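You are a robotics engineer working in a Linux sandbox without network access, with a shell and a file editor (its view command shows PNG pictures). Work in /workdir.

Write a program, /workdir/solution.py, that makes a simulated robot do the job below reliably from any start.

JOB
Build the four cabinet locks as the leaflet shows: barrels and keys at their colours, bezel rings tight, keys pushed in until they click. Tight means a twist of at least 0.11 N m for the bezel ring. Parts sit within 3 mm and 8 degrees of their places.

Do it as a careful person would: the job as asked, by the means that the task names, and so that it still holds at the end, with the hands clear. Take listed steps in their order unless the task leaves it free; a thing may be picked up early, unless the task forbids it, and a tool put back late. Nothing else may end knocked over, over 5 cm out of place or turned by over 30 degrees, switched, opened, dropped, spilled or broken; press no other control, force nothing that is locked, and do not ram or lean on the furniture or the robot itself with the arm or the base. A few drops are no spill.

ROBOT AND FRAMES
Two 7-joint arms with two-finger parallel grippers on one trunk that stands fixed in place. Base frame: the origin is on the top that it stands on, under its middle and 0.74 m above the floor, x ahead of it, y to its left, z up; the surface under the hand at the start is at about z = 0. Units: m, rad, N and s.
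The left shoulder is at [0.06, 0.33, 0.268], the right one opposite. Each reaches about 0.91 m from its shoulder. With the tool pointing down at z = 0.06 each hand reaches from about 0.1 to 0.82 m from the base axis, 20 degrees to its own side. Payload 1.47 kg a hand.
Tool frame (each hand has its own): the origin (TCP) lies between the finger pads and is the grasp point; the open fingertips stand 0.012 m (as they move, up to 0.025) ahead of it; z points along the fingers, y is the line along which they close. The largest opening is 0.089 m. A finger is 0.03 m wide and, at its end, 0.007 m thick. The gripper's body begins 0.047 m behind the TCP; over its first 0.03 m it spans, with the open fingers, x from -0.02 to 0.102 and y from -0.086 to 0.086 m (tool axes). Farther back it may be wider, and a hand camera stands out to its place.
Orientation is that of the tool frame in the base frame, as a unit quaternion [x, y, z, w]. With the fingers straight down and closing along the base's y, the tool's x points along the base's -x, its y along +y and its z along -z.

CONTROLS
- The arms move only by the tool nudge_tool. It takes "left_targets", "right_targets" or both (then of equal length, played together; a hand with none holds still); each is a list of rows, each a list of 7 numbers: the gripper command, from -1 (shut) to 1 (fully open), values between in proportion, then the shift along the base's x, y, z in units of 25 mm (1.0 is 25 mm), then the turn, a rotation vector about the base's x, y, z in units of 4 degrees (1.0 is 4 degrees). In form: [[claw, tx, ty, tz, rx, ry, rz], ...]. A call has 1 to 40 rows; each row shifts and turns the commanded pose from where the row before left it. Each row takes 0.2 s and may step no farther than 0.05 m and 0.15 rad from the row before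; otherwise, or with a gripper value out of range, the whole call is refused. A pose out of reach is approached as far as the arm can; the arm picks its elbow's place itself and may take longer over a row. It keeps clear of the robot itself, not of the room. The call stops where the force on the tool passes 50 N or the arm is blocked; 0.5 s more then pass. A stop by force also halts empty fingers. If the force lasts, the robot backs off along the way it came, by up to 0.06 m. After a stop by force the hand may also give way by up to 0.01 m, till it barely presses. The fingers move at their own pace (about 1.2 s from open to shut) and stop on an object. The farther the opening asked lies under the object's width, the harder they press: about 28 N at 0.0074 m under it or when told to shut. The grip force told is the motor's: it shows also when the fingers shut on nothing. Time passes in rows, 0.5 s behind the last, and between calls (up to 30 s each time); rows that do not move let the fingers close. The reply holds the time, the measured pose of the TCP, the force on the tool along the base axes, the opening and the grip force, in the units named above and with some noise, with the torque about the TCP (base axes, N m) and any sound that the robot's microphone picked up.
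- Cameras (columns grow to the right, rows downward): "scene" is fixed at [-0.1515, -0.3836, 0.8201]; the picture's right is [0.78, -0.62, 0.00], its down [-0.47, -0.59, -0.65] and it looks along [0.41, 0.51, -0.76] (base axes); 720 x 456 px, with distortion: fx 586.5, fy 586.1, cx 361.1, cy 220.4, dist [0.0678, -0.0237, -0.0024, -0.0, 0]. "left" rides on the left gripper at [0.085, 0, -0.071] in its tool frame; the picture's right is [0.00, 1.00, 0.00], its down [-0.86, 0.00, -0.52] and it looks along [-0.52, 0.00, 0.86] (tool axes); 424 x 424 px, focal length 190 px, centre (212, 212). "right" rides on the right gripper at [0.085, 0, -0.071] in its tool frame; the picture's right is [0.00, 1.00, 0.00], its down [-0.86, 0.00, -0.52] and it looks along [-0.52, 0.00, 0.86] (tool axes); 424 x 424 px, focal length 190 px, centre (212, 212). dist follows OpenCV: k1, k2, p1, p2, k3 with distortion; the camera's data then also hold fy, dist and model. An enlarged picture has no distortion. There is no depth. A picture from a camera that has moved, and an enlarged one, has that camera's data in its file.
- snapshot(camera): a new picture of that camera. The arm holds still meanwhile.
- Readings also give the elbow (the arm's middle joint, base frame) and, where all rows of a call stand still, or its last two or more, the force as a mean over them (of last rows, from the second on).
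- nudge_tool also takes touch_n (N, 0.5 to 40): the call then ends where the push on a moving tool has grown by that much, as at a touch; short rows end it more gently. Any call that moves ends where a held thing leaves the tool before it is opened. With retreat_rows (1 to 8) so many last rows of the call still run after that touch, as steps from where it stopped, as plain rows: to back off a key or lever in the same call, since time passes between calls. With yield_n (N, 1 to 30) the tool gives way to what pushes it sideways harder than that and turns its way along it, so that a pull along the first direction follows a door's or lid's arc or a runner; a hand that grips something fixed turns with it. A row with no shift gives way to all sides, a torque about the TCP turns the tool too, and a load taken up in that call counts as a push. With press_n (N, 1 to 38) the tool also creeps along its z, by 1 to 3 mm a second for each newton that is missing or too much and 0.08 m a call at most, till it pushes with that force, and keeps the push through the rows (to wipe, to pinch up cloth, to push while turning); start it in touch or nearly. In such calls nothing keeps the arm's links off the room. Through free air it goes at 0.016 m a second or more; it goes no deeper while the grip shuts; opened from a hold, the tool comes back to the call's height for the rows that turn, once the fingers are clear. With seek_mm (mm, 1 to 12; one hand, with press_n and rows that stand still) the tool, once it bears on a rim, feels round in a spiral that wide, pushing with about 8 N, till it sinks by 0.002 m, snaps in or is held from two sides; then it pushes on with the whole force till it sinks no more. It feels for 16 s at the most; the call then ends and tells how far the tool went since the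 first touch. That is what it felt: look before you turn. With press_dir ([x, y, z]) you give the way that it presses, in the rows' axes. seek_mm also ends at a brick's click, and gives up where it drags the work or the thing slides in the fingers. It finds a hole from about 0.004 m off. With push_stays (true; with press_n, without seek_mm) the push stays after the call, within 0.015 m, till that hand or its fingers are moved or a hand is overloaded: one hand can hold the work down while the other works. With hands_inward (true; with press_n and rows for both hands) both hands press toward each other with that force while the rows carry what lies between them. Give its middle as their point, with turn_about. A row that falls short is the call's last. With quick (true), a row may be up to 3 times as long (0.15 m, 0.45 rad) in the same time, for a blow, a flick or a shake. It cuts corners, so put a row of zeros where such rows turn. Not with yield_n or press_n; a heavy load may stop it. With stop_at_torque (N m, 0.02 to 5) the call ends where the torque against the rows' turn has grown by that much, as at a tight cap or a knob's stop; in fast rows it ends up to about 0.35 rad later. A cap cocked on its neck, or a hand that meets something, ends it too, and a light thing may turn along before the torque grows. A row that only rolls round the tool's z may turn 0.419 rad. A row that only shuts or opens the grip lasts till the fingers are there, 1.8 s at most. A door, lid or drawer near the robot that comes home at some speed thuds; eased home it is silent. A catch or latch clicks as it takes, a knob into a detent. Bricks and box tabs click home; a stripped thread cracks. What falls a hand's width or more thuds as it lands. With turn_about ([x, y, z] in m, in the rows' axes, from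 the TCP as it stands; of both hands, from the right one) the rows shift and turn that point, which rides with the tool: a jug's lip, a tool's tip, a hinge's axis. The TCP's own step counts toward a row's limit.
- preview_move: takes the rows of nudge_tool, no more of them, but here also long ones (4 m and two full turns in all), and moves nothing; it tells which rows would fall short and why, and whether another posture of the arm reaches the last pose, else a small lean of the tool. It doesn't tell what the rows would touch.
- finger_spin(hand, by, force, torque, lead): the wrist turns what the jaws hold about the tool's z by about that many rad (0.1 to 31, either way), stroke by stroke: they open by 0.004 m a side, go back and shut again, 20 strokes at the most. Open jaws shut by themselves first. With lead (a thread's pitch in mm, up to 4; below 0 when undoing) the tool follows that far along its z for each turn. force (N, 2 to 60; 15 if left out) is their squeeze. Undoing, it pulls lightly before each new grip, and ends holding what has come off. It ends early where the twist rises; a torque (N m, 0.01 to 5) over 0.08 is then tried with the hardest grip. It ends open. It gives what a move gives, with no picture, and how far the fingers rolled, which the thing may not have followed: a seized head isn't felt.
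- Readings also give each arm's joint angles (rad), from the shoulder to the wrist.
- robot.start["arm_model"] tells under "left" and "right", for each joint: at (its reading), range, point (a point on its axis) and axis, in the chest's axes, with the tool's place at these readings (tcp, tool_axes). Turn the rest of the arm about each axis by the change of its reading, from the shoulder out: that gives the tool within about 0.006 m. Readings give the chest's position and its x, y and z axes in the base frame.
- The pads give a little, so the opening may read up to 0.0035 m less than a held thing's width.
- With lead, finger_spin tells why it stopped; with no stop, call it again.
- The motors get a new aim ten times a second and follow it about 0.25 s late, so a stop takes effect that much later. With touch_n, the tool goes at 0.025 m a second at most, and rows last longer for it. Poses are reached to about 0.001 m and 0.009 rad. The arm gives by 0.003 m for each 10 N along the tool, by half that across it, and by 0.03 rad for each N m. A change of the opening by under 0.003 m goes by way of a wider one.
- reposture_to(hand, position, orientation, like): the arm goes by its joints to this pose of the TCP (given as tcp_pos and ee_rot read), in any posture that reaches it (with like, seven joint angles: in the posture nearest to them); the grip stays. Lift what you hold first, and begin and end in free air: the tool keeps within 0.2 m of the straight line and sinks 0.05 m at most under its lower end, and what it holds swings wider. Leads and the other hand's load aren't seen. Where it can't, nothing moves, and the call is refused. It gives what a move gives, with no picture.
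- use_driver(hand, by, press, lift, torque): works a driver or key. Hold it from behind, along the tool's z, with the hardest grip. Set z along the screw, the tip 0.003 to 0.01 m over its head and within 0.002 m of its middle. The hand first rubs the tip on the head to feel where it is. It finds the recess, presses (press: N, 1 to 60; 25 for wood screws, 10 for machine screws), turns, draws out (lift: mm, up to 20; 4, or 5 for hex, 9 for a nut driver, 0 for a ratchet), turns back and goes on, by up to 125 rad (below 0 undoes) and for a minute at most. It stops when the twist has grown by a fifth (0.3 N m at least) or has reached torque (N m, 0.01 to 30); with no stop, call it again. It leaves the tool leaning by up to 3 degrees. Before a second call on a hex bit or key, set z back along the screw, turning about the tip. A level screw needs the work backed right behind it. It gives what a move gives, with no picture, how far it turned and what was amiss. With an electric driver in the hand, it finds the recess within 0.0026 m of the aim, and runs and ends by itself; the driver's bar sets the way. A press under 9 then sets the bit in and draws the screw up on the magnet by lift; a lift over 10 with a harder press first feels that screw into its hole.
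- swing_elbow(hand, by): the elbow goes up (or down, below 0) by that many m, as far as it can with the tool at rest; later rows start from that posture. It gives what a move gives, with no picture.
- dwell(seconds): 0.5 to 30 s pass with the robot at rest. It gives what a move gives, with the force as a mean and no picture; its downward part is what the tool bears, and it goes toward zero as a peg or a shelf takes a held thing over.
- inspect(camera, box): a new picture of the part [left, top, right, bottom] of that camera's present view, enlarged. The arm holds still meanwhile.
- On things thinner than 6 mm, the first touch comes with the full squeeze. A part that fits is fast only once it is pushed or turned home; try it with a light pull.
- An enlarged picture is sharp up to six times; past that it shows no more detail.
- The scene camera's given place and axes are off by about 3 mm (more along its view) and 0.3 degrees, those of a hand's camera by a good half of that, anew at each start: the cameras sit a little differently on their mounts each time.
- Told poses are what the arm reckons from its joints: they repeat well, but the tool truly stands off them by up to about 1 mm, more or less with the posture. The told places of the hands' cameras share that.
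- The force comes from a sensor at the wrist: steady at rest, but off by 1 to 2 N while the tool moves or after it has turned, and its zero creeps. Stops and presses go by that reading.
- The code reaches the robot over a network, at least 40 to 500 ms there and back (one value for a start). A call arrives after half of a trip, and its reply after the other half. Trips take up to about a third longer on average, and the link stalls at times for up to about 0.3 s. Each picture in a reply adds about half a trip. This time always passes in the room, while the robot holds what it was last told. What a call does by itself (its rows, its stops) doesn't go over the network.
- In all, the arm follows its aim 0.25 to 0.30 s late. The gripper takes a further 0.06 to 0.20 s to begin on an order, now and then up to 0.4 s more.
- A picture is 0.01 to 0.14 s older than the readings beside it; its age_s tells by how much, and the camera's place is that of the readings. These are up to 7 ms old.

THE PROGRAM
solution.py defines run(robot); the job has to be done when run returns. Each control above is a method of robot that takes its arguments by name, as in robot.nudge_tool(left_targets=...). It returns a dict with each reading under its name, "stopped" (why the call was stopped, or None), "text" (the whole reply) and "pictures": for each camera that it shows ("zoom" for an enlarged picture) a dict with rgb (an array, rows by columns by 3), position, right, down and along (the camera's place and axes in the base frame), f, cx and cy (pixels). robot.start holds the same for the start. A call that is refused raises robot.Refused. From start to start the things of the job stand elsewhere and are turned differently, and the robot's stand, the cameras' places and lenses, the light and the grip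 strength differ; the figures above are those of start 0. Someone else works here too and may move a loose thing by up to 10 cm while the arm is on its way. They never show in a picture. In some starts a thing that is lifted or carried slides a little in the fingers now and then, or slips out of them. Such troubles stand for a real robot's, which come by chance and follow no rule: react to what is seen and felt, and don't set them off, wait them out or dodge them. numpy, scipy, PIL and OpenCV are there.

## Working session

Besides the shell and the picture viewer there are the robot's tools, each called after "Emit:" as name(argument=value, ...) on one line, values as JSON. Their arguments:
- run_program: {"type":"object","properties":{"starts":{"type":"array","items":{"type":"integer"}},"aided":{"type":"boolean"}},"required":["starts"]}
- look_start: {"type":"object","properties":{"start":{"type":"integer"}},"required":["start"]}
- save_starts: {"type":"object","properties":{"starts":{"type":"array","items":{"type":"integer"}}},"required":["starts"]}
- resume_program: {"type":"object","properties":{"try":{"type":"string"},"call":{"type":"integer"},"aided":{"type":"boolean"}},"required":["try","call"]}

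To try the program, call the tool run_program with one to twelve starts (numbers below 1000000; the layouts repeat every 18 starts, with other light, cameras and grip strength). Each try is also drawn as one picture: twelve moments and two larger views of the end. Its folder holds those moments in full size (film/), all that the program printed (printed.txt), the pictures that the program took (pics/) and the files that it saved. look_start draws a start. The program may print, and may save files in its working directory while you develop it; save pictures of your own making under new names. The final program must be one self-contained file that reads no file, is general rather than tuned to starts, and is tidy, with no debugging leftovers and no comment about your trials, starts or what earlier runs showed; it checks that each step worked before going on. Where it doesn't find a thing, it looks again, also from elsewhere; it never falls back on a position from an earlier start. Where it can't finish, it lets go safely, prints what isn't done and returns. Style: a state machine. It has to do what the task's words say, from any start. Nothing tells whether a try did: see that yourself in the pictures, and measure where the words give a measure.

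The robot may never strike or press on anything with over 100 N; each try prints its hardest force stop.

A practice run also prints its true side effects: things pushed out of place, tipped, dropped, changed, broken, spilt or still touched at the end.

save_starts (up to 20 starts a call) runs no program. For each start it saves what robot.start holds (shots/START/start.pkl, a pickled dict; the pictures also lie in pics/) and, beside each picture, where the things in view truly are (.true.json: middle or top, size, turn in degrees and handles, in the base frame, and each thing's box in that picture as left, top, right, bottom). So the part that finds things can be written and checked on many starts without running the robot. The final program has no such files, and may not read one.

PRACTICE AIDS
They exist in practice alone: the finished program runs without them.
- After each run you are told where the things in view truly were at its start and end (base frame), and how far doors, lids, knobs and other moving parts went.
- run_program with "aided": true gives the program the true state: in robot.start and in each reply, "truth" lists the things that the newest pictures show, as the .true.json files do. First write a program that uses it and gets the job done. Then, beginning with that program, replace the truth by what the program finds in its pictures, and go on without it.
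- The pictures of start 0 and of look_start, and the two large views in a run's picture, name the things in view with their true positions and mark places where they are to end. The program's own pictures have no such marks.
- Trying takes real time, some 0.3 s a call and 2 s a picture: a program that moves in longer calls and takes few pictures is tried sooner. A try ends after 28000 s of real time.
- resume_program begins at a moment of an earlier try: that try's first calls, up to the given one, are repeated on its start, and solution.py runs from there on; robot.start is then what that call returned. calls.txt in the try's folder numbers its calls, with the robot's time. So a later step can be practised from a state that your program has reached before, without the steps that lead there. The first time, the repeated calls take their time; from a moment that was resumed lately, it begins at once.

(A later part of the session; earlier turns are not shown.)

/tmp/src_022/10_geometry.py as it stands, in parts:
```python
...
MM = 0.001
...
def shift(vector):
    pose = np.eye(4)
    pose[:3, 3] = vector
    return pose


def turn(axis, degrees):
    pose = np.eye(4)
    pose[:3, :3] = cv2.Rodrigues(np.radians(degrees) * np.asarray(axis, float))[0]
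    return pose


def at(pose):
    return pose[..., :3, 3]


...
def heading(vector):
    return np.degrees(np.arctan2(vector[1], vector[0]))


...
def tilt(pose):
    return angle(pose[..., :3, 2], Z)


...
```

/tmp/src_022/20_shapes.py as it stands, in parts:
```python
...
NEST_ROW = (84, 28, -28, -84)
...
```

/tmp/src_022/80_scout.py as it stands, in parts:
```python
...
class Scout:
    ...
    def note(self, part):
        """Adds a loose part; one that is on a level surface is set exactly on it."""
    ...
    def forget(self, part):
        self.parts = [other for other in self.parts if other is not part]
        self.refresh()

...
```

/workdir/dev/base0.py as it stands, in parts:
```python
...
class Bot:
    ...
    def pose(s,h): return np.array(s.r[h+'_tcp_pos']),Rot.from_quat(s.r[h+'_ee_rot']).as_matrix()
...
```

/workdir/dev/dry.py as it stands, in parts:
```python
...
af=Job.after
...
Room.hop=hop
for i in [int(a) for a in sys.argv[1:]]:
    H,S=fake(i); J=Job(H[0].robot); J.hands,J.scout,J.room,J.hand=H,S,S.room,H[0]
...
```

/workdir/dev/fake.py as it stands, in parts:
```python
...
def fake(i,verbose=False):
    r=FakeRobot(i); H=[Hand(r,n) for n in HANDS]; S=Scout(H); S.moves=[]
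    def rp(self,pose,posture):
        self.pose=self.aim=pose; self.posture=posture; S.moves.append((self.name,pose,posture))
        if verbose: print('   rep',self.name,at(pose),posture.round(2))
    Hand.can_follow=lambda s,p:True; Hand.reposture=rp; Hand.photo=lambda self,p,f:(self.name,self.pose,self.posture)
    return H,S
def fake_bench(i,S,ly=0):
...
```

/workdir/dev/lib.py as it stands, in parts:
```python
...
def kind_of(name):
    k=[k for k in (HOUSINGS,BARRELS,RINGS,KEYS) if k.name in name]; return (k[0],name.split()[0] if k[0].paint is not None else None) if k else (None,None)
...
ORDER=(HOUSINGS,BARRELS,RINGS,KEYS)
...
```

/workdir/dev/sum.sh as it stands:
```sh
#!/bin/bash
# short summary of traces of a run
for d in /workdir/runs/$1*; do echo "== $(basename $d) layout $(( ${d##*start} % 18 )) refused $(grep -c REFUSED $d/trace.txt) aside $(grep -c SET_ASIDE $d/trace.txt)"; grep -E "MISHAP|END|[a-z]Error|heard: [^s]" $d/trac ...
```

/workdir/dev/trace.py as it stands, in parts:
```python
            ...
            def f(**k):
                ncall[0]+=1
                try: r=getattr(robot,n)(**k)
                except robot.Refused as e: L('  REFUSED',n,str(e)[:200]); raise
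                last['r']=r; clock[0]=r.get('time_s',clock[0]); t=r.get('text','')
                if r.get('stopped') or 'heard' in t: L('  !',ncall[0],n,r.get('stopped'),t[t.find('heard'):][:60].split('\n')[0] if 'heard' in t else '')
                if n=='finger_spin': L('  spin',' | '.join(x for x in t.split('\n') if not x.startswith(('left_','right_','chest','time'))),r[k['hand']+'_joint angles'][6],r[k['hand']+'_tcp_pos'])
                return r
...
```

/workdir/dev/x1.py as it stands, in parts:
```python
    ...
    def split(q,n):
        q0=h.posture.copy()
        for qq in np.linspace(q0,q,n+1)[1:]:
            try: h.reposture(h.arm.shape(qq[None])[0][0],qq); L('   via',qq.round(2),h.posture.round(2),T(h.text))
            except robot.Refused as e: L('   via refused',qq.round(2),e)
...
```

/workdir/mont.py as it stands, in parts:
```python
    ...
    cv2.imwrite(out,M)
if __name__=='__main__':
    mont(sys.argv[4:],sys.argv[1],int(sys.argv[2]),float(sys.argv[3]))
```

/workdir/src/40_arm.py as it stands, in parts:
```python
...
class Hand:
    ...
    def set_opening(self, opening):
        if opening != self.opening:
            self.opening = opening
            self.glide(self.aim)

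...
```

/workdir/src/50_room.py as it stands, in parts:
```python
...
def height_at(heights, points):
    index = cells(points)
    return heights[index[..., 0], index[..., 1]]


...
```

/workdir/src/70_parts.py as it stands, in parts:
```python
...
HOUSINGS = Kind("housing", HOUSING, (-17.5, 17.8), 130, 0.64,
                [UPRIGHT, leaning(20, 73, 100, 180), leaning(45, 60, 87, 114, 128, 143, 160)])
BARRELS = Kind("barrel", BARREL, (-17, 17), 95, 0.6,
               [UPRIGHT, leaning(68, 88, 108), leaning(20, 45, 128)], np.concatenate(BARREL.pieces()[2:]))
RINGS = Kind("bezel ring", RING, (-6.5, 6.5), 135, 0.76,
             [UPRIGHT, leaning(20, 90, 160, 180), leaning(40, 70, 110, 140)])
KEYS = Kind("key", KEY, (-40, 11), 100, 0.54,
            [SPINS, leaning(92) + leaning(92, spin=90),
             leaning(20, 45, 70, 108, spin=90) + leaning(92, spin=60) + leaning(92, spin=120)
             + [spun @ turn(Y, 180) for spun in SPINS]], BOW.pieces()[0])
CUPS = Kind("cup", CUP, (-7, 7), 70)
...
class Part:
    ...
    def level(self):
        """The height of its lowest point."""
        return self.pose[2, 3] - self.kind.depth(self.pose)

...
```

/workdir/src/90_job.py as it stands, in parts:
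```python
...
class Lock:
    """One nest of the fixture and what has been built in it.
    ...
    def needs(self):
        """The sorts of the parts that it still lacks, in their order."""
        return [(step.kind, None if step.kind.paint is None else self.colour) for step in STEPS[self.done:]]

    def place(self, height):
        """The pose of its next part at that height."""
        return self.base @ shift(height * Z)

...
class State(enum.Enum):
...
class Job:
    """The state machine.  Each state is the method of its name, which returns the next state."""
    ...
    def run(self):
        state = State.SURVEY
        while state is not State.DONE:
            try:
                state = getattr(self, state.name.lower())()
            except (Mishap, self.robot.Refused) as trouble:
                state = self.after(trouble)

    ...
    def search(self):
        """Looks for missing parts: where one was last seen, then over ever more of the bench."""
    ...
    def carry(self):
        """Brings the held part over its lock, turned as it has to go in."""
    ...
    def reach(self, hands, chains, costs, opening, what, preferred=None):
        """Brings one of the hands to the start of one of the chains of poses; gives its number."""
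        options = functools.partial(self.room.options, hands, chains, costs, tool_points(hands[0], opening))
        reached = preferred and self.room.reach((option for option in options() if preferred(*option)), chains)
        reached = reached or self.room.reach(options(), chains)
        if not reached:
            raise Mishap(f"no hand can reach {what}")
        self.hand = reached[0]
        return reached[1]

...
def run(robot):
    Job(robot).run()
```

Emit:
run_program(starts=[92,94,95,98,102,103,107,111], aided=true)

```text
start 92: the program ran to its end; ended at 1591 s after 965 calls; force stops 0; side effects: none; picture: runs/028_start92/film.png
truly, at the start (base frame, m): lock housing middle [0.357, 0.109, 0.018], turned -5.0 degrees; red barrel middle [0.336, -0.085, 0.017], turned 74.0 degrees; lock housing middle [0.153, 0.163, 0.018], turned 21.0 degrees; yellow barrel middle [0.21, -0.124, 0.025], turned 106.0 degrees; lock housing middle [0.328, 0.002, 0.013], turned 90.0 degrees; green barrel middle [0.384, -0.078, 0.017], turned -57.0 degrees; lock housing middle [0.127, -0.01, 0.018], turned 48.0 degrees; blue barrel middle [0.249, -0.157, 0.025], turned -90.0 degrees; bezel ring middle [0.065, 0.134, 0.007], turned 144.0 degrees; red key middle [0.249, -0.216, 0.033], turned -90.0 degrees; bezel ring middle [0.329, 0.248, 0.015], turned -40.0 degrees; yellow key middle [0.357, -0.216, 0.033], turned -90.0 degrees; bezel ring middle [0.272, 0.384, 0.007], turned 122.0 degrees; green key middle [0.195, -0.216, 0.033], turned -90.0 degrees; bezel ring middle [0.388, 0.306, 0.015], turned 160.0 degrees; blue key middle [0.303, -0.216, 0.033], turned -90.0 degrees
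truly, at the end (base frame, m): lock housing middle [0.357, 0.109, 0.018], turned -5.0 degrees; red barrel middle [0.392, 0.492, 0.007], turned 110.0 degrees; lock housing middle [0.153, 0.163, 0.018], turned 21.0 degrees; yellow barrel middle [0.217, -0.088, 0.007], turned -65.0 degrees; lock housing middle [0.328, 0.002, 0.013], turned 90.0 degrees; green barrel middle [0.304, -0.024, 0.017], turned -130.0 degrees; lock housing middle [0.127, -0.01, 0.018], turned 48.0 degrees; blue barrel middle [0.308, -0.078, 0.017], turned 5.0 degrees; bezel ring middle [0.065, 0.134, 0.007], turned 144.0 degrees; red key middle [0.279, -0.226, 0.011], turned -28.0 degrees; bezel ring middle [0.329, 0.248, 0.015], turned -40.0 degrees; yellow key middle [0.451, 0.508, 0.003], turned -170.0 degrees; bezel ring middle [0.272, 0.384, 0.007], turned 122.0 degrees; green key middle [0.248, -0.218, 0.033], turned 91.0 degrees; bezel ring middle [0.388, 0.306, 0.015], turned 160.0 degrees; blue key middle [0.331, -0.232, 0.011], turned 71.0 degrees

start 94: the program ran to its end; ended at 1897 s after 1099 calls; force stops 0; side effects: none; picture: runs/028_start94/film.png
truly, at the start (base frame, m): lock housing middle [0.189, -0.053, 0.018], turned -32.0 degrees; red barrel middle [0.376, -0.108, 0.017], turned -1.0 degrees; lock housing middle [0.423, 0.122, 0.018], turned 125.0 degrees; yellow barrel middle [0.129, -0.086, 0.017], turned -110.0 degrees; lock housing middle [0.113, 0.147, 0.018], turned 145.0 degrees; green barrel middle [0.467, -0.23, 0.007], turned -74.0 degrees; lock housing middle [0.126, 0.045, 0.018], turned -96.0 degrees; blue barrel middle [0.336, -0.211, 0.025], turned 47.0 degrees; bezel ring middle [0.202, 0.212, 0.011], turned 93.0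 degrees; red key middle [0.299, -0.266, 0.033], turned -90.0 degrees; bezel ring middle [0.309, 0.21, 0.015], turned -39.0 degrees; yellow key middle [0.407, -0.266, 0.033], turned -90.0 degrees; bezel ring middle [0.353, 0.263, 0.015], turned -90.0 degrees; green key middle [0.245, -0.266, 0.033], turned -90.0 degrees; bezel ring middle [0.373, 0.214, 0.015], turned 36.0 degrees; blue key middle [0.353, -0.266, 0.033], turned -90.0 degrees
truly, at the end (base frame, m): lock housing middle [0.189, -0.053, 0.018], turned -32.0 degrees; red barrel middle [0.228, 0.005, 0.007], turned -70.0 degrees; lock housing middle [0.423, 0.122, 0.018], turned 125.0 degrees; yellow barrel middle [0.046, -0.126, 0.007], turned -56.0 degrees; lock housing middle [0.113, 0.147, 0.018], turned 145.0 degrees; green barrel middle [0.433, 0.516, 0.017], turned -165.0 degrees; lock housing middle [0.126, 0.045, 0.018], turned -96.0 degrees; blue barrel middle [0.291, -0.153, 0.017], turned -4.0 degrees; bezel ring middle [0.202, 0.212, 0.011], turned 93.0 degrees; red key middle [0.317, -0.176, 0.011], turned 116.0 degrees; bezel ring middle [0.309, 0.21, 0.015], turned -39.0 degrees; yellow key middle [0.381, -0.284, 0.011], turned -99.0 degrees; bezel ring middle [0.353, 0.263, 0.015], turned -90.0 degrees; green key middle [0.26, -0.279, 0.011], turned 53.0 degrees; bezel ring middle [0.373, 0.214, 0.015], turned 36.0 degrees; blue key middle [0.213, 0.0, 0.021], turned -170.0 degrees

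start 95: the program ran to its end; ended at 1668 s after 1008 calls; force stops 0; side effects: none; picture: runs/028_start95/film.png
truly, at the start (base frame, m): lock housing middle [0.239, -0.07, 0.018], turned -46.0 degrees; red barrel middle [0.197, -0.157, 0.017], turned -70.0 degrees; lock housing middle [0.456, 0.317, 0.018], turned -37.0 degrees; yellow barrel middle [0.238, -0.237, 0.025], turned -25.0 degrees; lock housing middle [0.4, -0.009, 0.018], turned -168.0 degrees; green barrel middle [0.41, -0.187, 0.017], turned -160.0 degrees; blue barrel middle [0.309, -0.107, 0.027], turned 114.0 degrees; bezel ring middle [0.25, 0.241, 0.015], turned 80.0 degrees; red key middle [0.299, -0.316, 0.033], turned -90.0 degrees; bezel ring middle [0.351, 0.327, 0.007], turned 168.0 degrees; yellow key middle [0.407, -0.316, 0.033], turned -90.0 degrees; bezel ring middle [0.327, 0.177, 0.015], turned -70.0 degrees; green key middle [0.245, -0.316, 0.033], turned -90.0 degrees; bezel ring middle [0.559, 0.159, 0.007], turned -9.0 degrees; blue key middle [0.353, -0.316, 0.033], turned -90.0 degrees; cabinet lock leaflet middle [0.591, -0.12, 0.133], turned -87.0 degrees
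truly, at the end (base frame, m): lock housing middle [0.239, -0.07, 0.018], turned -46.0 degrees; red barrel middle [0.452, -0.625, 0.007], turned -131.0 degrees; lock housing middle [0.456, 0.317, 0.018], turned -37.0 degrees; yellow barrel middle [0.538, -0.703, 0.007], turned -133.0 degrees; lock housing middle [0.4, -0.009, 0.018], turned -168.0 degrees; green barrel middle [0.299, -0.027, 0.022], turned -92.0 degrees; blue barrel middle [0.303, -0.076, 0.026], turned -7.0 degrees; bezel ring middle [0.25, 0.241, 0.015], turned 80.0 degrees; bezel ring middle [0.351, 0.327, 0.007], turned 168.0 degrees; bezel ring middle [0.327, 0.177, 0.015], turned -70.0 degrees; green key middle [0.404, -0.646, 0.003], turned 132.0 degrees; bezel ring middle [0.559, 0.159, 0.007], turned -9.0 degrees; blue key middle [0.384, -0.593, 0.003], turned -137.0 degrees; cabinet lock leaflet middle [0.591, -0.12, 0.133], turned -87.0 degrees

start 98: the program ran to its end; ended at 1197 s after 768 calls; force stops 0; side effects: none; picture: runs/028_start98/film.png
truly, at the start (base frame, m): lock housing middle [0.367, 0.103, 0.018], turned 99.0 degrees; red barrel middle [0.293, -0.142, 0.025], turned 86.0 degrees; lock housing middle [0.148, 0.159, 0.018], turned -90.0 degrees; yellow barrel middle [0.098, 0.046, 0.017], turned -134.0 degrees; lock housing middle [0.193, -0.087, 0.018], turned -86.0 degrees; green barrel middle [0.332, -0.16, 0.025], turned -152.0 degrees; lock housing middle [0.304, -0.028, 0.018], turned -109.0 degrees; blue barrel middle [0.228, -0.178, 0.025], turned 157.0 degrees; bezel ring middle [0.139, 0.388, 0.007], turned -115.0 degrees; red key middle [0.249, -0.216, 0.033], turned -90.0 degrees; bezel ring middle [0.226, 0.237, 0.015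], turned 117.0 degrees; yellow key middle [0.357, -0.216, 0.033], turned -90.0 degrees; bezel ring middle [0.254, 0.296, 0.015], turned 56.0 degrees; green key middle [0.195, -0.216, 0.033], turned -90.0 degrees; bezel ring middle [0.383, 0.221, 0.012], turned -29.0 degrees; blue key middle [0.303, -0.216, 0.033], turned -90.0 degrees
truly, at the end (base frame, m): lock housing middle [0.367, 0.103, 0.018], turned 99.0 degrees; red barrel middle [0.203, -0.173, 0.015], turned -57.0 degrees; lock housing middle [0.148, 0.159, 0.018], turned -90.0 degrees; yellow barrel middle [0.42, 0.5, 0.017], turned 29.0 degrees; lock housing middle [0.193, -0.087, 0.018], turned -86.0 degrees; lock housing middle [0.304, -0.028, 0.018], turned -109.0 degrees; blue barrel middle [0.256, -0.1, 0.017], turned 131.0 degrees; bezel ring middle [0.139, 0.388, 0.007], turned -115.0 degrees; red key middle [0.306, -0.104, 0.003], turned 12.0 degrees; bezel ring middle [0.226, 0.237, 0.015], turned 117.0 degrees; yellow key middle [0.345, 0.14, 0.003], turned -180.0 degrees; bezel ring middle [0.254, 0.296, 0.015], turned 56.0 degrees; green key middle [0.127, -0.25, 0.003], turned 88.0 degrees; bezel ring middle [0.383, 0.221, 0.012], turned -29.0 degrees; blue key middle [0.264, -0.013, 0.013], turned 141.0 degrees; cabinet lock leaflet middle [0.571, 0.104, 0.133], turned -91.0 degrees

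start 102: the program ran to its end; ended at 1635 s after 884 calls; force stops 0; side effects: none; picture: runs/028_start102/film.png
truly, at the start (base frame, m): lock housing middle [0.354, 0.036, 0.018], turned 55.0 degrees; red barrel middle [0.336, -0.214, 0.025], turned -134.0 degrees; lock housing middle [0.078, 0.015, 0.018], turned 111.0 degrees; yellow barrel middle [0.219, -0.121, 0.017], turned 106.0 degrees; lock housing middle [0.078, 0.217, 0.018], turned -147.0 degrees; green barrel middle [0.373, -0.203, 0.025], turned -14.0 degrees; lock housing middle [0.153, -0.034, 0.018], turned -42.0 degrees; blue barrel middle [0.318, -0.152, 0.007], turned 0.0 degrees; bezel ring middle [0.14, 0.1, 0.007], turned -26.0 degrees; red key middle [0.299, -0.266, 0.033], turned -90.0 degrees; bezel ring middle [0.395, 0.246, 0.015], turned 116.0 degrees; yellow key middle [0.407, -0.266, 0.033], turned -90.0 degrees; bezel ring middle [0.422, 0.103, 0.007], turned 134.0 degrees; green key middle [0.245, -0.266, 0.033], turned -90.0 degrees; bezel ring middle [0.416, 0.186, 0.015], turned 14.0 degrees; blue key middle [0.353, -0.266, 0.033], turned -90.0 degrees
truly, at the end (base frame, m): lock housing middle [0.354, 0.036, 0.018], turned 55.0 degrees; red barrel middle [0.252, 0.035, 0.027], turned -100.0 degrees; lock housing middle [0.078, 0.015, 0.018], turned 111.0 degrees; yellow barrel middle [0.436, 0.516, 0.017], turned 15.0 degrees; lock housing middle [0.035, 0.19, 0.018], turned -146.0 degrees; green barrel middle [0.368, -0.094, 0.007], turned -136.0 degrees; lock housing middle [0.153, -0.034, 0.018], turned -42.0 degrees; blue barrel middle [0.291, -0.153, 0.017], turned -8.0 degrees; bezel ring middle [0.14, 0.1, 0.007], turned -26.0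 degrees; red key middle [0.335, -0.186, 0.011], turned -108.0 degrees; bezel ring middle [0.395, 0.246, 0.015], turned 116.0 degrees; yellow key middle [0.309, -0.037, 0.025], turned 93.0 degrees; bezel ring middle [0.422, 0.103, 0.007], turned 134.0 degrees; green key middle [0.395, -0.086, 0.003], turned 176.0 degrees; bezel ring middle [0.416, 0.186, 0.015], turned 14.0 degrees; blue key middle [0.243, -0.136, 0.003], turned 118.0 degrees

start 103: the program ran to its end; ended at 1367 s after 942 calls; force stops 0; side effects: none; picture: runs/028_start103/film.png
truly, at the start (base frame, m): lock housing middle [0.356, 0.344, 0.026], turned -61.0 degrees; red barrel middle [0.267, -0.141, 0.025], turned 71.0 degrees; lock housing middle [0.149, 0.035, 0.018], turned -147.0 degrees; yellow barrel middle [0.228, -0.129, 0.025], turned -138.0 degrees; lock housing middle [0.435, 0.066, 0.018], turned 164.0 degrees; green barrel middle [0.365, -0.187, 0.025], turned 135.0 degrees; lock housing middle [0.204, 0.019, 0.018], turned -133.0 degrees; blue barrel middle [0.302, -0.064, 0.027], turned 52.0 degrees; red key middle [0.299, -0.216, 0.033], turned -90.0 degrees; bezel ring middle [0.282, 0.225, 0.015], turned 131.0 degrees; yellow key middle [0.407, -0.216, 0.033], turned -90.0 degrees; bezel ring middle [0.391, 0.21, 0.012], turned -89.0 degrees; green key middle [0.245, -0.216, 0.033], turned -90.0 degrees; bezel ring middle [0.511, 0.316, 0.007], turned -92.0 degrees; blue key middle [0.353, -0.216, 0.033], turned -90.0 degrees; cabinet lock leaflet middle [0.604, 0.03, 0.133], turned -90.0 degrees
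truly, at the end (base frame, m): lock housing middle [0.356, 0.344, 0.026], turned -61.0 degrees; red barrel middle [0.319, 0.068, 0.027], turned 145.0 degrees; lock housing middle [0.149, 0.035, 0.018], turned -147.0 degrees; yellow barrel middle [0.228, 0.016, 0.007], turned 129.0 degrees; lock housing middle [0.435, 0.066, 0.018], turned 164.0 degrees; lock housing middle [0.201, 0.022, 0.018], turned -132.0 degrees; blue barrel middle [0.35, -0.05, 0.017], turned 38.0 degrees; red key middle [0.275, -0.236, 0.011], turned -101.0 degrees; bezel ring middle [0.282, 0.225, 0.015], turned 131.0 degrees; yellow key middle [0.343, -0.273, 0.003], turned -179.0 degrees; bezel ring middle [0.391, 0.21, 0.012], turned -89.0 degrees; green key middle [0.237, -0.118, 0.008], turned -123.0 degrees; bezel ring middle [0.511, 0.316, 0.007], turned -92.0 degrees; blue key middle [0.365, -0.296, 0.004], turned -1.0 degrees; cabinet lock leaflet middle [0.604, 0.03, 0.133], turned -90.0 degrees

start 107: the program ran to its end; ended at 1236 s after 738 calls; force stops 0; side effects: none; picture: runs/028_start107/film.png
truly, at the start (base frame, m): lock housing middle [0.305, 0.048, 0.028], turned 25.0 degrees; red barrel middle [0.398, 0.016, 0.017], turned -100.0 degrees; lock housing middle [0.431, 0.393, 0.018], turned 4.0 degrees; yellow barrel middle [0.207, -0.096, 0.017], turned -157.0 degrees; lock housing middle [0.399, 0.263, 0.026], turned -95.0 degrees; green barrel middle [0.397, -0.055, 0.017], turned 162.0 degrees; lock housing middle [0.171, -0.018, 0.018], turned 140.0 degrees; blue barrel middle [0.268, -0.151, 0.025], turned -168.0 degrees; bezel ring middle [0.123, 0.261, 0.007], turned -111.0 degrees; red key middle [0.299, -0.216, 0.033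], turned -90.0 degrees; bezel ring middle [0.318, 0.262, 0.015], turned -96.0 degrees; yellow key middle [0.407, -0.216, 0.033], turned -90.0 degrees; bezel ring middle [0.333, 0.315, 0.015], turned -90.0 degrees; green key middle [0.245, -0.216, 0.033], turned -90.0 degrees; bezel ring middle [0.442, 0.142, 0.007], turned 152.0 degrees; blue key middle [0.353, -0.216, 0.033], turned -90.0 degrees
truly, at the end (base frame, m): lock housing middle [0.3, 0.047, 0.028], turned 20.0 degrees; red barrel middle [0.322, 0.072, 0.027], turned -92.0 degrees; lock housing middle [0.431, 0.393, 0.018], turned 4.0 degrees; yellow barrel middle [0.437, 0.515, 0.017], turned 73.0 degrees; lock housing middle [0.399, 0.263, 0.026], turned -95.0 degrees; green barrel middle [0.474, 0.515, 0.007], turned -79.0 degrees; lock housing middle [0.171, -0.018, 0.018], turned 140.0 degrees; blue barrel middle [0.2, -0.066, 0.007], turned 119.0 degrees; bezel ring middle [0.123, 0.261, 0.007], turned -111.0 degrees; red key middle [0.192, -0.258, 0.003], turned 134.0 degrees; bezel ring middle [0.318, 0.262, 0.015], turned -96.0 degrees; yellow key middle [0.418, 0.487, 0.003], turned 161.0 degrees; bezel ring middle [0.333, 0.315, 0.015], turned -90.0 degrees; green key middle [0.41, 0.557, 0.025], turned -92.0 degrees; bezel ring middle [0.442, 0.142, 0.007], turned 152.0 degrees; blue key middle [0.307, 0.505, 0.012], turned -93.0 degrees

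start 111: the program ran to its end; ended at 1846 s after 1105 calls; force stops 0; side effects: none; picture: runs/028_start111/film.png
truly, at the start (base frame, m): lock housing middle [0.396, 0.059, 0.018], turned 114.0 degrees; red barrel middle [0.388, -0.101, 0.017], turned 170.0 degrees; lock housing middle [0.151, 0.093, 0.018], turned 139.0 degrees; yellow barrel middle [0.18, -0.001, 0.017], turned 39.0 degrees; lock housing middle [0.276, 0.34, 0.026], turned 61.0 degrees; green barrel middle [0.382, -0.032, 0.017], turned -77.0 degrees; lock housing middle [0.232, 0.005, 0.018], turned -139.0 degrees; blue barrel middle [0.423, -0.009, 0.017], turned 60.0 degrees; bezel ring middle [0.072, 0.098, 0.007], turned 18.0 degrees; red key middle [0.299, -0.216, 0.033], turned -90.0 degrees; bezel ring middle [0.429, 0.145, 0.007], turned -172.0 degrees; yellow key middle [0.407, -0.216, 0.033], turned -90.0 degrees; bezel ring middle [0.295, 0.26, 0.015], turned -95.0 degrees; green key middle [0.245, -0.216, 0.033], turned -90.0 degrees; bezel ring middle [0.438, 0.211, 0.011], turned -64.0 degrees; blue key middle [0.353, -0.216, 0.033], turned -90.0 degrees
truly, at the end (base frame, m): lock housing middle [0.396, 0.059, 0.018], turned 114.0 degrees; red barrel middle [0.318, 0.061, 0.027], turned 139.0 degrees; lock housing middle [0.151, 0.093, 0.018], turned 139.0 degrees; yellow barrel middle [0.169, 0.0, 0.007], turned 88.0 degrees; lock housing middle [0.276, 0.34, 0.026], turned 61.0 degrees; green barrel middle [0.376, 0.505, 0.007], turned -111.0 degrees; lock housing middle [0.232, 0.005, 0.018], turned -139.0 degrees; blue barrel middle [0.435, 0.512, 0.017], turned 47.0 degrees; bezel ring middle [0.072, 0.098, 0.007], turned 18.0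 degrees; red key middle [0.233, -0.062, 0.008], turned 0.0 degrees; bezel ring middle [0.429, 0.145, 0.007], turned -172.0 degrees; yellow key middle [0.373, 0.526, 0.003], turned -67.0 degrees; bezel ring middle [0.295, 0.26, 0.015], turned -95.0 degrees; green key middle [0.24, -0.257, 0.008], turned -137.0 degrees; bezel ring middle [0.438, 0.211, 0.011], turned -64.0 degrees; blue key middle [0.308, -0.031, 0.026], turned 97.0 degrees
```

```bash
cd /workdir; cat > dev/trials.py <<'E'
import re,sys,glob,collections
ok=collections.Counter()
for d in sorted(glob.glob(f'/workdir/runs/{sys.argv[1]}*')):
    cur=None
    for l in open(d+'/trace.txt'):
        t,b=l[6:12].strip(),l[12:].strip()
        if b.startswith('DROPPED'): cur=[d[-8:].split('t')[-1],t,b[8:]]
        elif cur is None: continue
        elif b.startswith('TRUE'): m=re.search(r'\[(.*)\] (\S+)',b); cur.append('T'+str([round(1000*x) for x in eval(m[1])]).replace(' ','')+m[2])
        elif b.startswith('note'): m=re.search(r'#\d+ (.*) \[.*tilt (\S+) yaw \S+ (\S+)',b); cur.append(f'n{float(m[2]):.0f}/{m[3][1:]}'+('' if m[1]==cur[2] else f'({m[1]})'))
        elif b.startswith('MISHAP') and 'no longer' not in b: cur.append('!'+re.sub('the |no hand can ','',b[7:])[:22])
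        elif b.startswith('SET_ASIDE'): cur.append('A')
        elif b.startswith(('READY','GAVEUP','END')):
            good=b.startswith('READY') and b.split()[-1].isdigit() and int(b.split()[-1])<7; ok[cur[2].split()[-1],good]+=1
            if not good or any(x[0]=='!' for x in cur): print(' '.join(cur)[:230],'=>',b.split()[0],b.split()[-1])
            cur=None
print(ok)
E
python dev/trials.py 028; dev/sum.sh 028 100 | grep -E "stopped|END|==" | cut -c1-120
```

```text
102 1018 red key T[335,-186,11]90 n87/.50 !reach red key n88/.50 !reach red key n92/.50 !reach red key n92/.49 !reach red key n87/.49 !reach red key => GAVEUP key
102 1300 green key T[252,-301,9]104 n100/.55 A n111/.57 A !reach a free spot A !reach a free spot A !reach a free spot A T[395,-86,3]90 n98/.52 !fingers met something  => GAVEUP key
103 534 blue barrel T[315,-106,7]88 !blue barrel does not s n88/.62 => READY 1
103 627 red key T[275,-236,11]90 n87/.46 !reach red key n94/.48 !reach red key n94/.43 !reach red key n94/.48 !reach red key n92/.44 !reach red key => GAVEUP key
103 799 yellow key T[325,-257,8]101 n100/.61 A T[342,-273,3]90 n88/.65 A n88/.59 A n88/.58 A n89/.58 A n88/.60 A n88/.59 A n88/.59 A n88/.60 A n88/.59 A => GAVEUP place
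103 1165 green key T[237,-118,8]102 n97/.58 !reach green key n94/.55 !reach green key n96/.57 !reach green key n96/.56 !reach green key n96/.57 !reach green key => GAVEUP key
103 1262 blue key T[365,-296,4]82 n87/.51 !reach blue key n92/.54 !reach blue key n84/.57 !reach blue key n91/.55 !reach blue key n82/.56 !reach blue key => GAVEUP key
107 723 blue barrel T[278,-159,15]88 n88/.67 A T[210,-61,7]88 n85/.70 A !reach a free spot A !reach a free spot A !reach a free spot A !reach a free spot A !reach a free spot A !reach a free spot T[200,-66,7]88 => GAVEUP spot
107 871 red key T[192,-258,3]90 n89/.63 !reach red key n91/.61 !reach red key n88/.58 !reach red key n89/.63 !reach red key n88/.61 !reach red key => GAVEUP key
107 1164 blue key T[384,-230,20]94 n91/.65 => READY 9
111 449 yellow barrel T[127,-3,7]88 n83/.63 A T[165,-2,7]88 n88/.66 A T[170,-1,7]88 n88/.69 A n88/.70 A n88/.70 A n88/.70 A n88/.70 A n88/.70 A n88/.69 A n88/.61 A => GAVEUP place
111 1168 red key T[291,-168,21]113 n113/.50 A T[231,-61,8]100 n103/.51 A !reach a free spot A !reach a free spot A !reach a free spot A !reach a free spot A !reach a free spot A !reach a free spot => GAVEUP spot
111 1447 green key T[240,-257,8]101 n101/.51 !reach green key n104/.55 !reach green key n101/.57 !reach green key n101/.53 !reach green key n103/.54 !reach green key => GAVEUP key
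92 452 yellow barrel T[203,-111,10]68 n68/.69 T[217,-88,7]88 n88/.57 !reach yellow barrel n87/.62 !reach yellow barrel n88/.66 !reach yellow barrel n87/.66 !reach yellow barrel => GAVEUP barrel
92 762 red key T[279,-226,11]90 n94/.56 !reach red key n86/.54 !reach red key n94/.52 !reach red key n89/.54 !reach red key n87/.54 !reach red key => GAVEUP key
92 872 yellow key T[374,-250,9]104 n106/.57 A !reach a free spot A T[347,-70,3]90 n0/.82(blue barrel) n94/.59 A T[363,-58,3]90 n88/.57 => READY 1
92 1067 green key T[220,-194,11]90 n90/.59 A T[365,-60,3]90 n92/.55 A T[374,-62,3]90 n87/.54 A n87/.56 A n87/.55 A T[396,-24,3]90 n88/.52 !reach green key n92/.56 A !right hand was stopped T[391,38,3]90 n86/.58 A n0/.59 => GAVEUP place
92 1412 blue key T[331,-232,11]90 n91/.52 !reach blue key n93/.51 !reach blue key n93/.52 !reach blue key n92/.51 !reach blue key n93/.50 !reach blue key => GAVEUP key
94 336 yellow barrel T[89,-112,7]88 n84/.66 A !reach a free spot A !reach a free spot A !reach a free spot A !reach a free spot A !reach a free spot A !reach a free spot A !reach a free spot T[46,-126,7]88 => GAVEUP spot
94 677 blue barrel T[350,-243,15]88 n86/.60 !reach blue barrel n87/.45 A T[433,-58,7]88 n85/.66 => READY 1
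94 825 red key T[317,-176,11]90 n91/.48 !reach red key n89/.47 !reach red key n89/.48 !reach red key n91/.50 !reach red key n91/.49 !reach red key => GAVEUP key
94 990 yellow key T[370,-286,17]72 => GAVEUP found
94 1631 green key T[260,-279,11]90 n97/.54 !reach green key n94/.52 !reach green key n95/.51 !reach green key n97/.51 !reach green key n93/.50 !reach green key => GAVEUP key
94 1762 blue key T[406,-403,3]90 n101/.55 A !reach a free spot A T[209,-1,14]117 n112/.45 A !reach a free spot A !reach a free spot A !reach a free spot A !reach a free spot A !reach a free spot T[213,0,21]137 => GAVEUP spot
95 590 blue barrel T[303,-76,26]126 => GAVEUP found
95 1064 red key T[333,-379,3]90 n88/.58 !reach red key n101/.55 A T[224,41,3]90 n89/.56 !reach red key n89/.55 !reach red key n89/.55 !reach red key n90/.57 !reach red key => GAVEUP key
95 1228 yellow key T[414,-376,3]90 n91/.64 A T[224,41,10]90 n83/.60 A !reach a free spot A !reach a free spot A !reach a free spot A !reach a free spot A !reach a free spot A !reach a free spot T[197,42,10]90 => GAVEUP spot
98 293 red barrel T[277,-156,15]88 n88/.59 !reach red barrel n88/.60 !reach red barrel n88/.61 !reach red barrel n88/.60 !reach red barrel n88/.61 !reach red barrel => GAVEUP barrel
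98 754 red key T[306,-104,3]90 n91/.49 !reach red key n92/.56 !reach red key n92/.55 !reach red key n92/.56 !reach red key n89/.55 !reach red key n0/.80(blue barrel) => GAVEUP key
98 867 yellow key T[365,-251,9]104 n104/.57 A !reach a free spot A !reach a free spot A !reach a free spot A !reach a free spot A T[344,20,3]90 n86/.56 A T[345,140,3]90 => GAVEUP place
98 998 green key T[127,-250,3]90 n88/.55 !reach green key n87/.55 !reach green key n89/.56 !reach green key n88/.54 !reach green key n88/.54 !reach green key => GAVEUP key
Counter({('barrel', True): 26, ('key', False): 22, ('key', True): 10, ('barrel', False): 6})
== 028_start102 layout 12 refused 11 aside 7
 1  1635 END mishaps 17 cpu 272 MB 282 [4, 4, 4, 4]
== 028_start103 layout 13 refused 3 aside 11
 1  1367 END mishaps 24 cpu 249 MB 283 [4, 4, 4, 4]
== 028_start107 layout 17 refused 9 aside 9
 1  1235 END mishaps 19 cpu 127 MB 277 [4, 4, 4, 4]
== 028_start111 layout 3 refused 7 aside 22
 1  1846 END mishaps 19 cpu 256 MB 279 [4, 4, 4, 4]
== 028_start92 layout 2 refused 4 aside 11
 1  1323 MISHAP the right hand was stopped: the held thing left the tool
 1  1590 END mishaps 26 cpu 314 MB 277 [4, 4, 4, 4]
== 028_start94 layout 4 refused 5 aside 16
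 1  1897 END mishaps 32 cpu 558 MB 293 [4, 4, 4, 4]
== 028_start95 layout 5 refused 8 aside 10
 1  1668 END mishaps 19 cpu 209 MB 290 [4, 4, 4, 4]
== 028_start98 layout 8 refused 3 aside 7
 1  1197 END mishaps 27 cpu 216 MB 278 [4, 4, 4, 4]
```

```bash
cd /workdir; cat > dev/lying.py <<'E'
src=open('/workdir/dev/dry.py').read(); exec(src[:src.index('for i in [int')])
import io,contextlib
Job.reach_grasp=rg
def one(seed,kind):
    rng=np.random.default_rng(seed); i=int(rng.integers(18)); H,S=fake(i); J=Job(H[0].robot); J.hands,J.scout,J.room,J.hand=H,S,S.room,H[0]
    for h in H: h.set_opening(.03); h.posture=h.rest; h.pose=h.aim=h.rest_pose
    T=fake_bench(i,S); n=ORDER.index(kind); k=int(rng.integers(4)); log=[]
    J.locks=[Lock(c,S.fixture@shift(y*MM*Y)) for c,y in zip(S.colours,NEST_ROW)]
    for t in T:
        kk,c=kind_of(t['name'])
        if kk: S.note(Part(kk,c,shift(np.array(t['centre'])+[0,0,.015*(kk is KEYS)])@turn(Z,t['yaw']+90*(kk is KEYS)),1))
    S.fixed+=[Part(CUPS,None,S.fixture@shift([x,-.205,.015])) for x in(-.051,.003,.057,.111)]
    for j,l in enumerate(J.locks):
        while l.done<n+(j<k):
            p=[p for p in S.parts if p.sort==l.needs()[0]]; S.parts=[q for q in S.parts if not p or q is not p[0]]
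            l.stack.append(Part(l.step.built,None,l.place(l.step.end))); S.fixed.append(l.stack[-1])
    lock=J.locks[k]; c=[p for p in S.parts if p.sort==lock.needs()[0]]
    if not c: return None
    for p in c: S.forget(p)
    for _ in range(500):
        po=shift(at(c[0].pose)*[1,1,0]+np.r_[rng.normal(0,.035,2),0])@turn(Z,rng.uniform(0,360))@turn(Y,{KEYS:90,BARRELS:88,HOUSINGS:rng.choice([100,73]),RINGS:180}[kind])@turn(Z,90*(kind is KEYS))
        pts=np.concatenate([carry(po,p) for p in kind.pieces]); u=height_at(S.room.heights[0],np.r_[pts,[at(po)],(pts+at(po))/2]); f=height_at(S.room.floor,pts)
        if u.max()==f.min()<.02 and (pts@S.room.leaflet[:,:3].T-S.room.leaflet[:,3]).max(1).min()>0: break
    p=Part(*lock.needs()[0],po,1); p.pose=shift((f.max()-p.level()+rng.normal(0,.0005))*Z)@po@turn(Z,rng.normal(0,4))@turn(X,rng.normal(0,2.5)); S.note(p)
    log.append(f'{seed} L{i} {lock.colour} {(at(po)*1000).round()[:2]} h{heading(po[:3,2]):.0f}')
    def ex(pt,w):
        d=getattr(J,'dropped',None); J.dropped=None
        if d:
            if tilt(d.pose)>45: d.pose=shift(-d.level()*Z)@d.pose@turn(Z,rng.normal(0,4))
            log.append(f'A{tilt(d.pose):.0f}{(at(d.pose)*1000).round()[:2]}'); S.note(d)
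        elif J.part not in S.parts: S.note(J.part)
    S.examine=ex; S.hunt=lambda *a:True; S.overviews=lambda s:[]; J.survey=lambda:State.CHOOSE; J.finish=lambda:State.DONE
    def aft(t): log.append('!'+str(t).replace('no hand can reach ','')[:12]); return State.DONE if sum(x[0]=='!' for x in log)>1 else af(J,t)
    def ins(): log.append('OK'); return State.DONE
    ch=J.choose; J.choose=lambda:ch() if lock.open else State.DONE
    J.after=aft; J.insert=ins; J.run(); return log
if __name__=='__main__':
    kind=dict(k=KEYS,b=BARRELS,h=HOUSINGS,r=RINGS)[sys.argv[1]]; R=[]
    for seed in eval(sys.argv[2]):
        r=one(seed,kind)
        if r: R.append(r)
        if r and (r[-1]!='OK' or len(r)>5 or len(sys.argv)>3): print(' '.join(r).replace('. ',' ').replace('.]',']')[:150],flush=True)
    print(kind.name,sum(r[-1]=='OK' for r in R),'of',len(R),'steps',np.mean([len(r)-2 for r in R]).round(2))
E
(timeout 560 python dev/lying.py k "range(30)" > /tmp/d1.txt 2>&1 & timeout 560 python dev/lying.py b "range(30)" > /tmp/d2.txt 2>&1; wait); cat /tmp/d1.txt /tmp/d2.txt
```

```text
0 L15 green [ 222 -257] h-40 !the green ke !the green ke
1 L8 green [ 224 -204] h-18 !the green ke !the green ke
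2 L15 yellow [ 326 -237] h-176 !the yellow k !the yellow k
3 L14 red [ 291 -437] h58 !the red key !the red key
5 L12 blue [ 379 -209] h-125 !the blue key !the blue key
6 L8 green [ 257 -305] h135 A90[330 -80] A90[330 -80] !the green ke !the green ke
8 L12 yellow [ 461 -296] h80 !the yellow k !the yellow k
9 L7 blue [ 332 -417] h22 !the blue key !the blue key
10 L13 blue [ 357 -186] h-57 !the blue key !the blue key
11 L2 red [ 275 -281] h133 A90[330  40] A90[330  80] A90[330 140] A90[330 140] A90[330 140] A90[330 140] A90[330 140] !the red key !the red key
12 L11 yellow [ 403 -231] h1 !the yellow k !the yellow k
13 L16 blue [ 335 -296] h103 !the blue key !the blue key
14 L2 blue [ 323 -274] h57 A90[330 -20] A90[330 -20] A90[330 -20] A90[330 -20] !the blue key !the blue key
15 L16 green [ 272 -366] h16 !the green ke !the green ke
16 L9 green [ 232 -297] h-71 A90[ 370 -160] A90[ 370 -160] A90[ 370 -160] !the green ke !the green ke
17 L13 blue [ 321 -237] h-67 !the blue key !the blue key
18 L16 yellow [ 367 -292] h30 !the yellow k !the yellow k
19 L10 yellow [ 416 -398] h158 A90[ 430 -140] A90[ 370 -180] A90[ 370 -160] A90[ 370 -160] A90[ 370 -160] !the yellow k !the yellow k
20 L16 yellow [ 378 -295] h2 !the yellow k !the yellow k
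21 L5 blue [ 406 -379] h32 A90[430 -80] A90[210  40] !the blue key !the blue key
22 L13 yellow [ 351 -183] h-59 !the yellow k !the yellow k
23 L0 green [ 171 -184] h78 !the green ke !the green ke
24 L6 yellow [ 382 -389] h164 !the yellow k !the yellow k
25 L9 red [ 331 -279] h-77 !the red key !the red key
26 L15 yellow [ 405 -235] h-178 A90[ 370 -120] A90[ 370 -120] A90[ 370 -120] !the yellow k !the yellow k
28 L11 blue [ 325 -286] h-173 !the blue key !the blue key
29 L16 red [ 241 -394] h-133 !the red key !the red key
key 3 of 30 steps 1.83
1 L8 green [ 348 -179] h147 !the green ba !the green ba
2 L15 yellow [  65 -231] h33 !the yellow b !the yellow b
14 L2 blue [ 215 -212] h-50 !the blue bar !the blue bar
23 L0 green [483  36] h41 A90[210   0] A90[210   0] A90[210   0] A90[210   0] A90[210   0] A90[210   0] A90[210   0] A90[210   0] A90[210   0] A90[210
24 L6 yellow [ 172 -129] h-178 A90[210 -80] A90[210 -80] A90[210 -80] A90[210 -80] A90[210 -80] A90[210 -80] A90[210 -80] A90[210 -80] A90[210 -80] A9
27 L0 green [469  31] h72 A90[210 -60] A90[170 -80] A90[370 -80] A0[210 -80] OK
28 L11 blue [ 221 -161] h12 A90[210  60] A90[210 100] A90[370 -40] A0[430 -80] OK
29 L16 red [ 390 -290] h-76 A90[210  20] A90[210  80] A90[210  60] A90[370  80] A0[430  20] OK
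barrel 25 of 30 steps 2.43
```

```bash
cd /workdir && cat mk.sh && wc -l src/* && ls dev
```

```text
#!/bin/sh
# mk.sh [extra dev files]: builds solution.py
cd /workdir && cat src/*.py "$@" > solution.py && python -c "import ast;ast.parse(open('solution.py').read())"
   124 src/10_geometry.py
   158 src/20_shapes.py
   246 src/30_vision.py
   243 src/40_arm.py
   236 src/50_room.py
   116 src/60_bench.py
   192 src/70_parts.py
   188 src/80_scout.py
   134 src/85_grasps.py
   478 src/90_job.py
  2115 total
base0.py
collect.py
dry.py
ed.py
ev.sh
fake.py
fallen.py
lib.py
lying.py
scramble.py
stats.py
sum.sh
tr.sh
trace.py
trials.py
util.py
x1.py
x2.py
x3.py
x4.py
x5.py
x6.py
```

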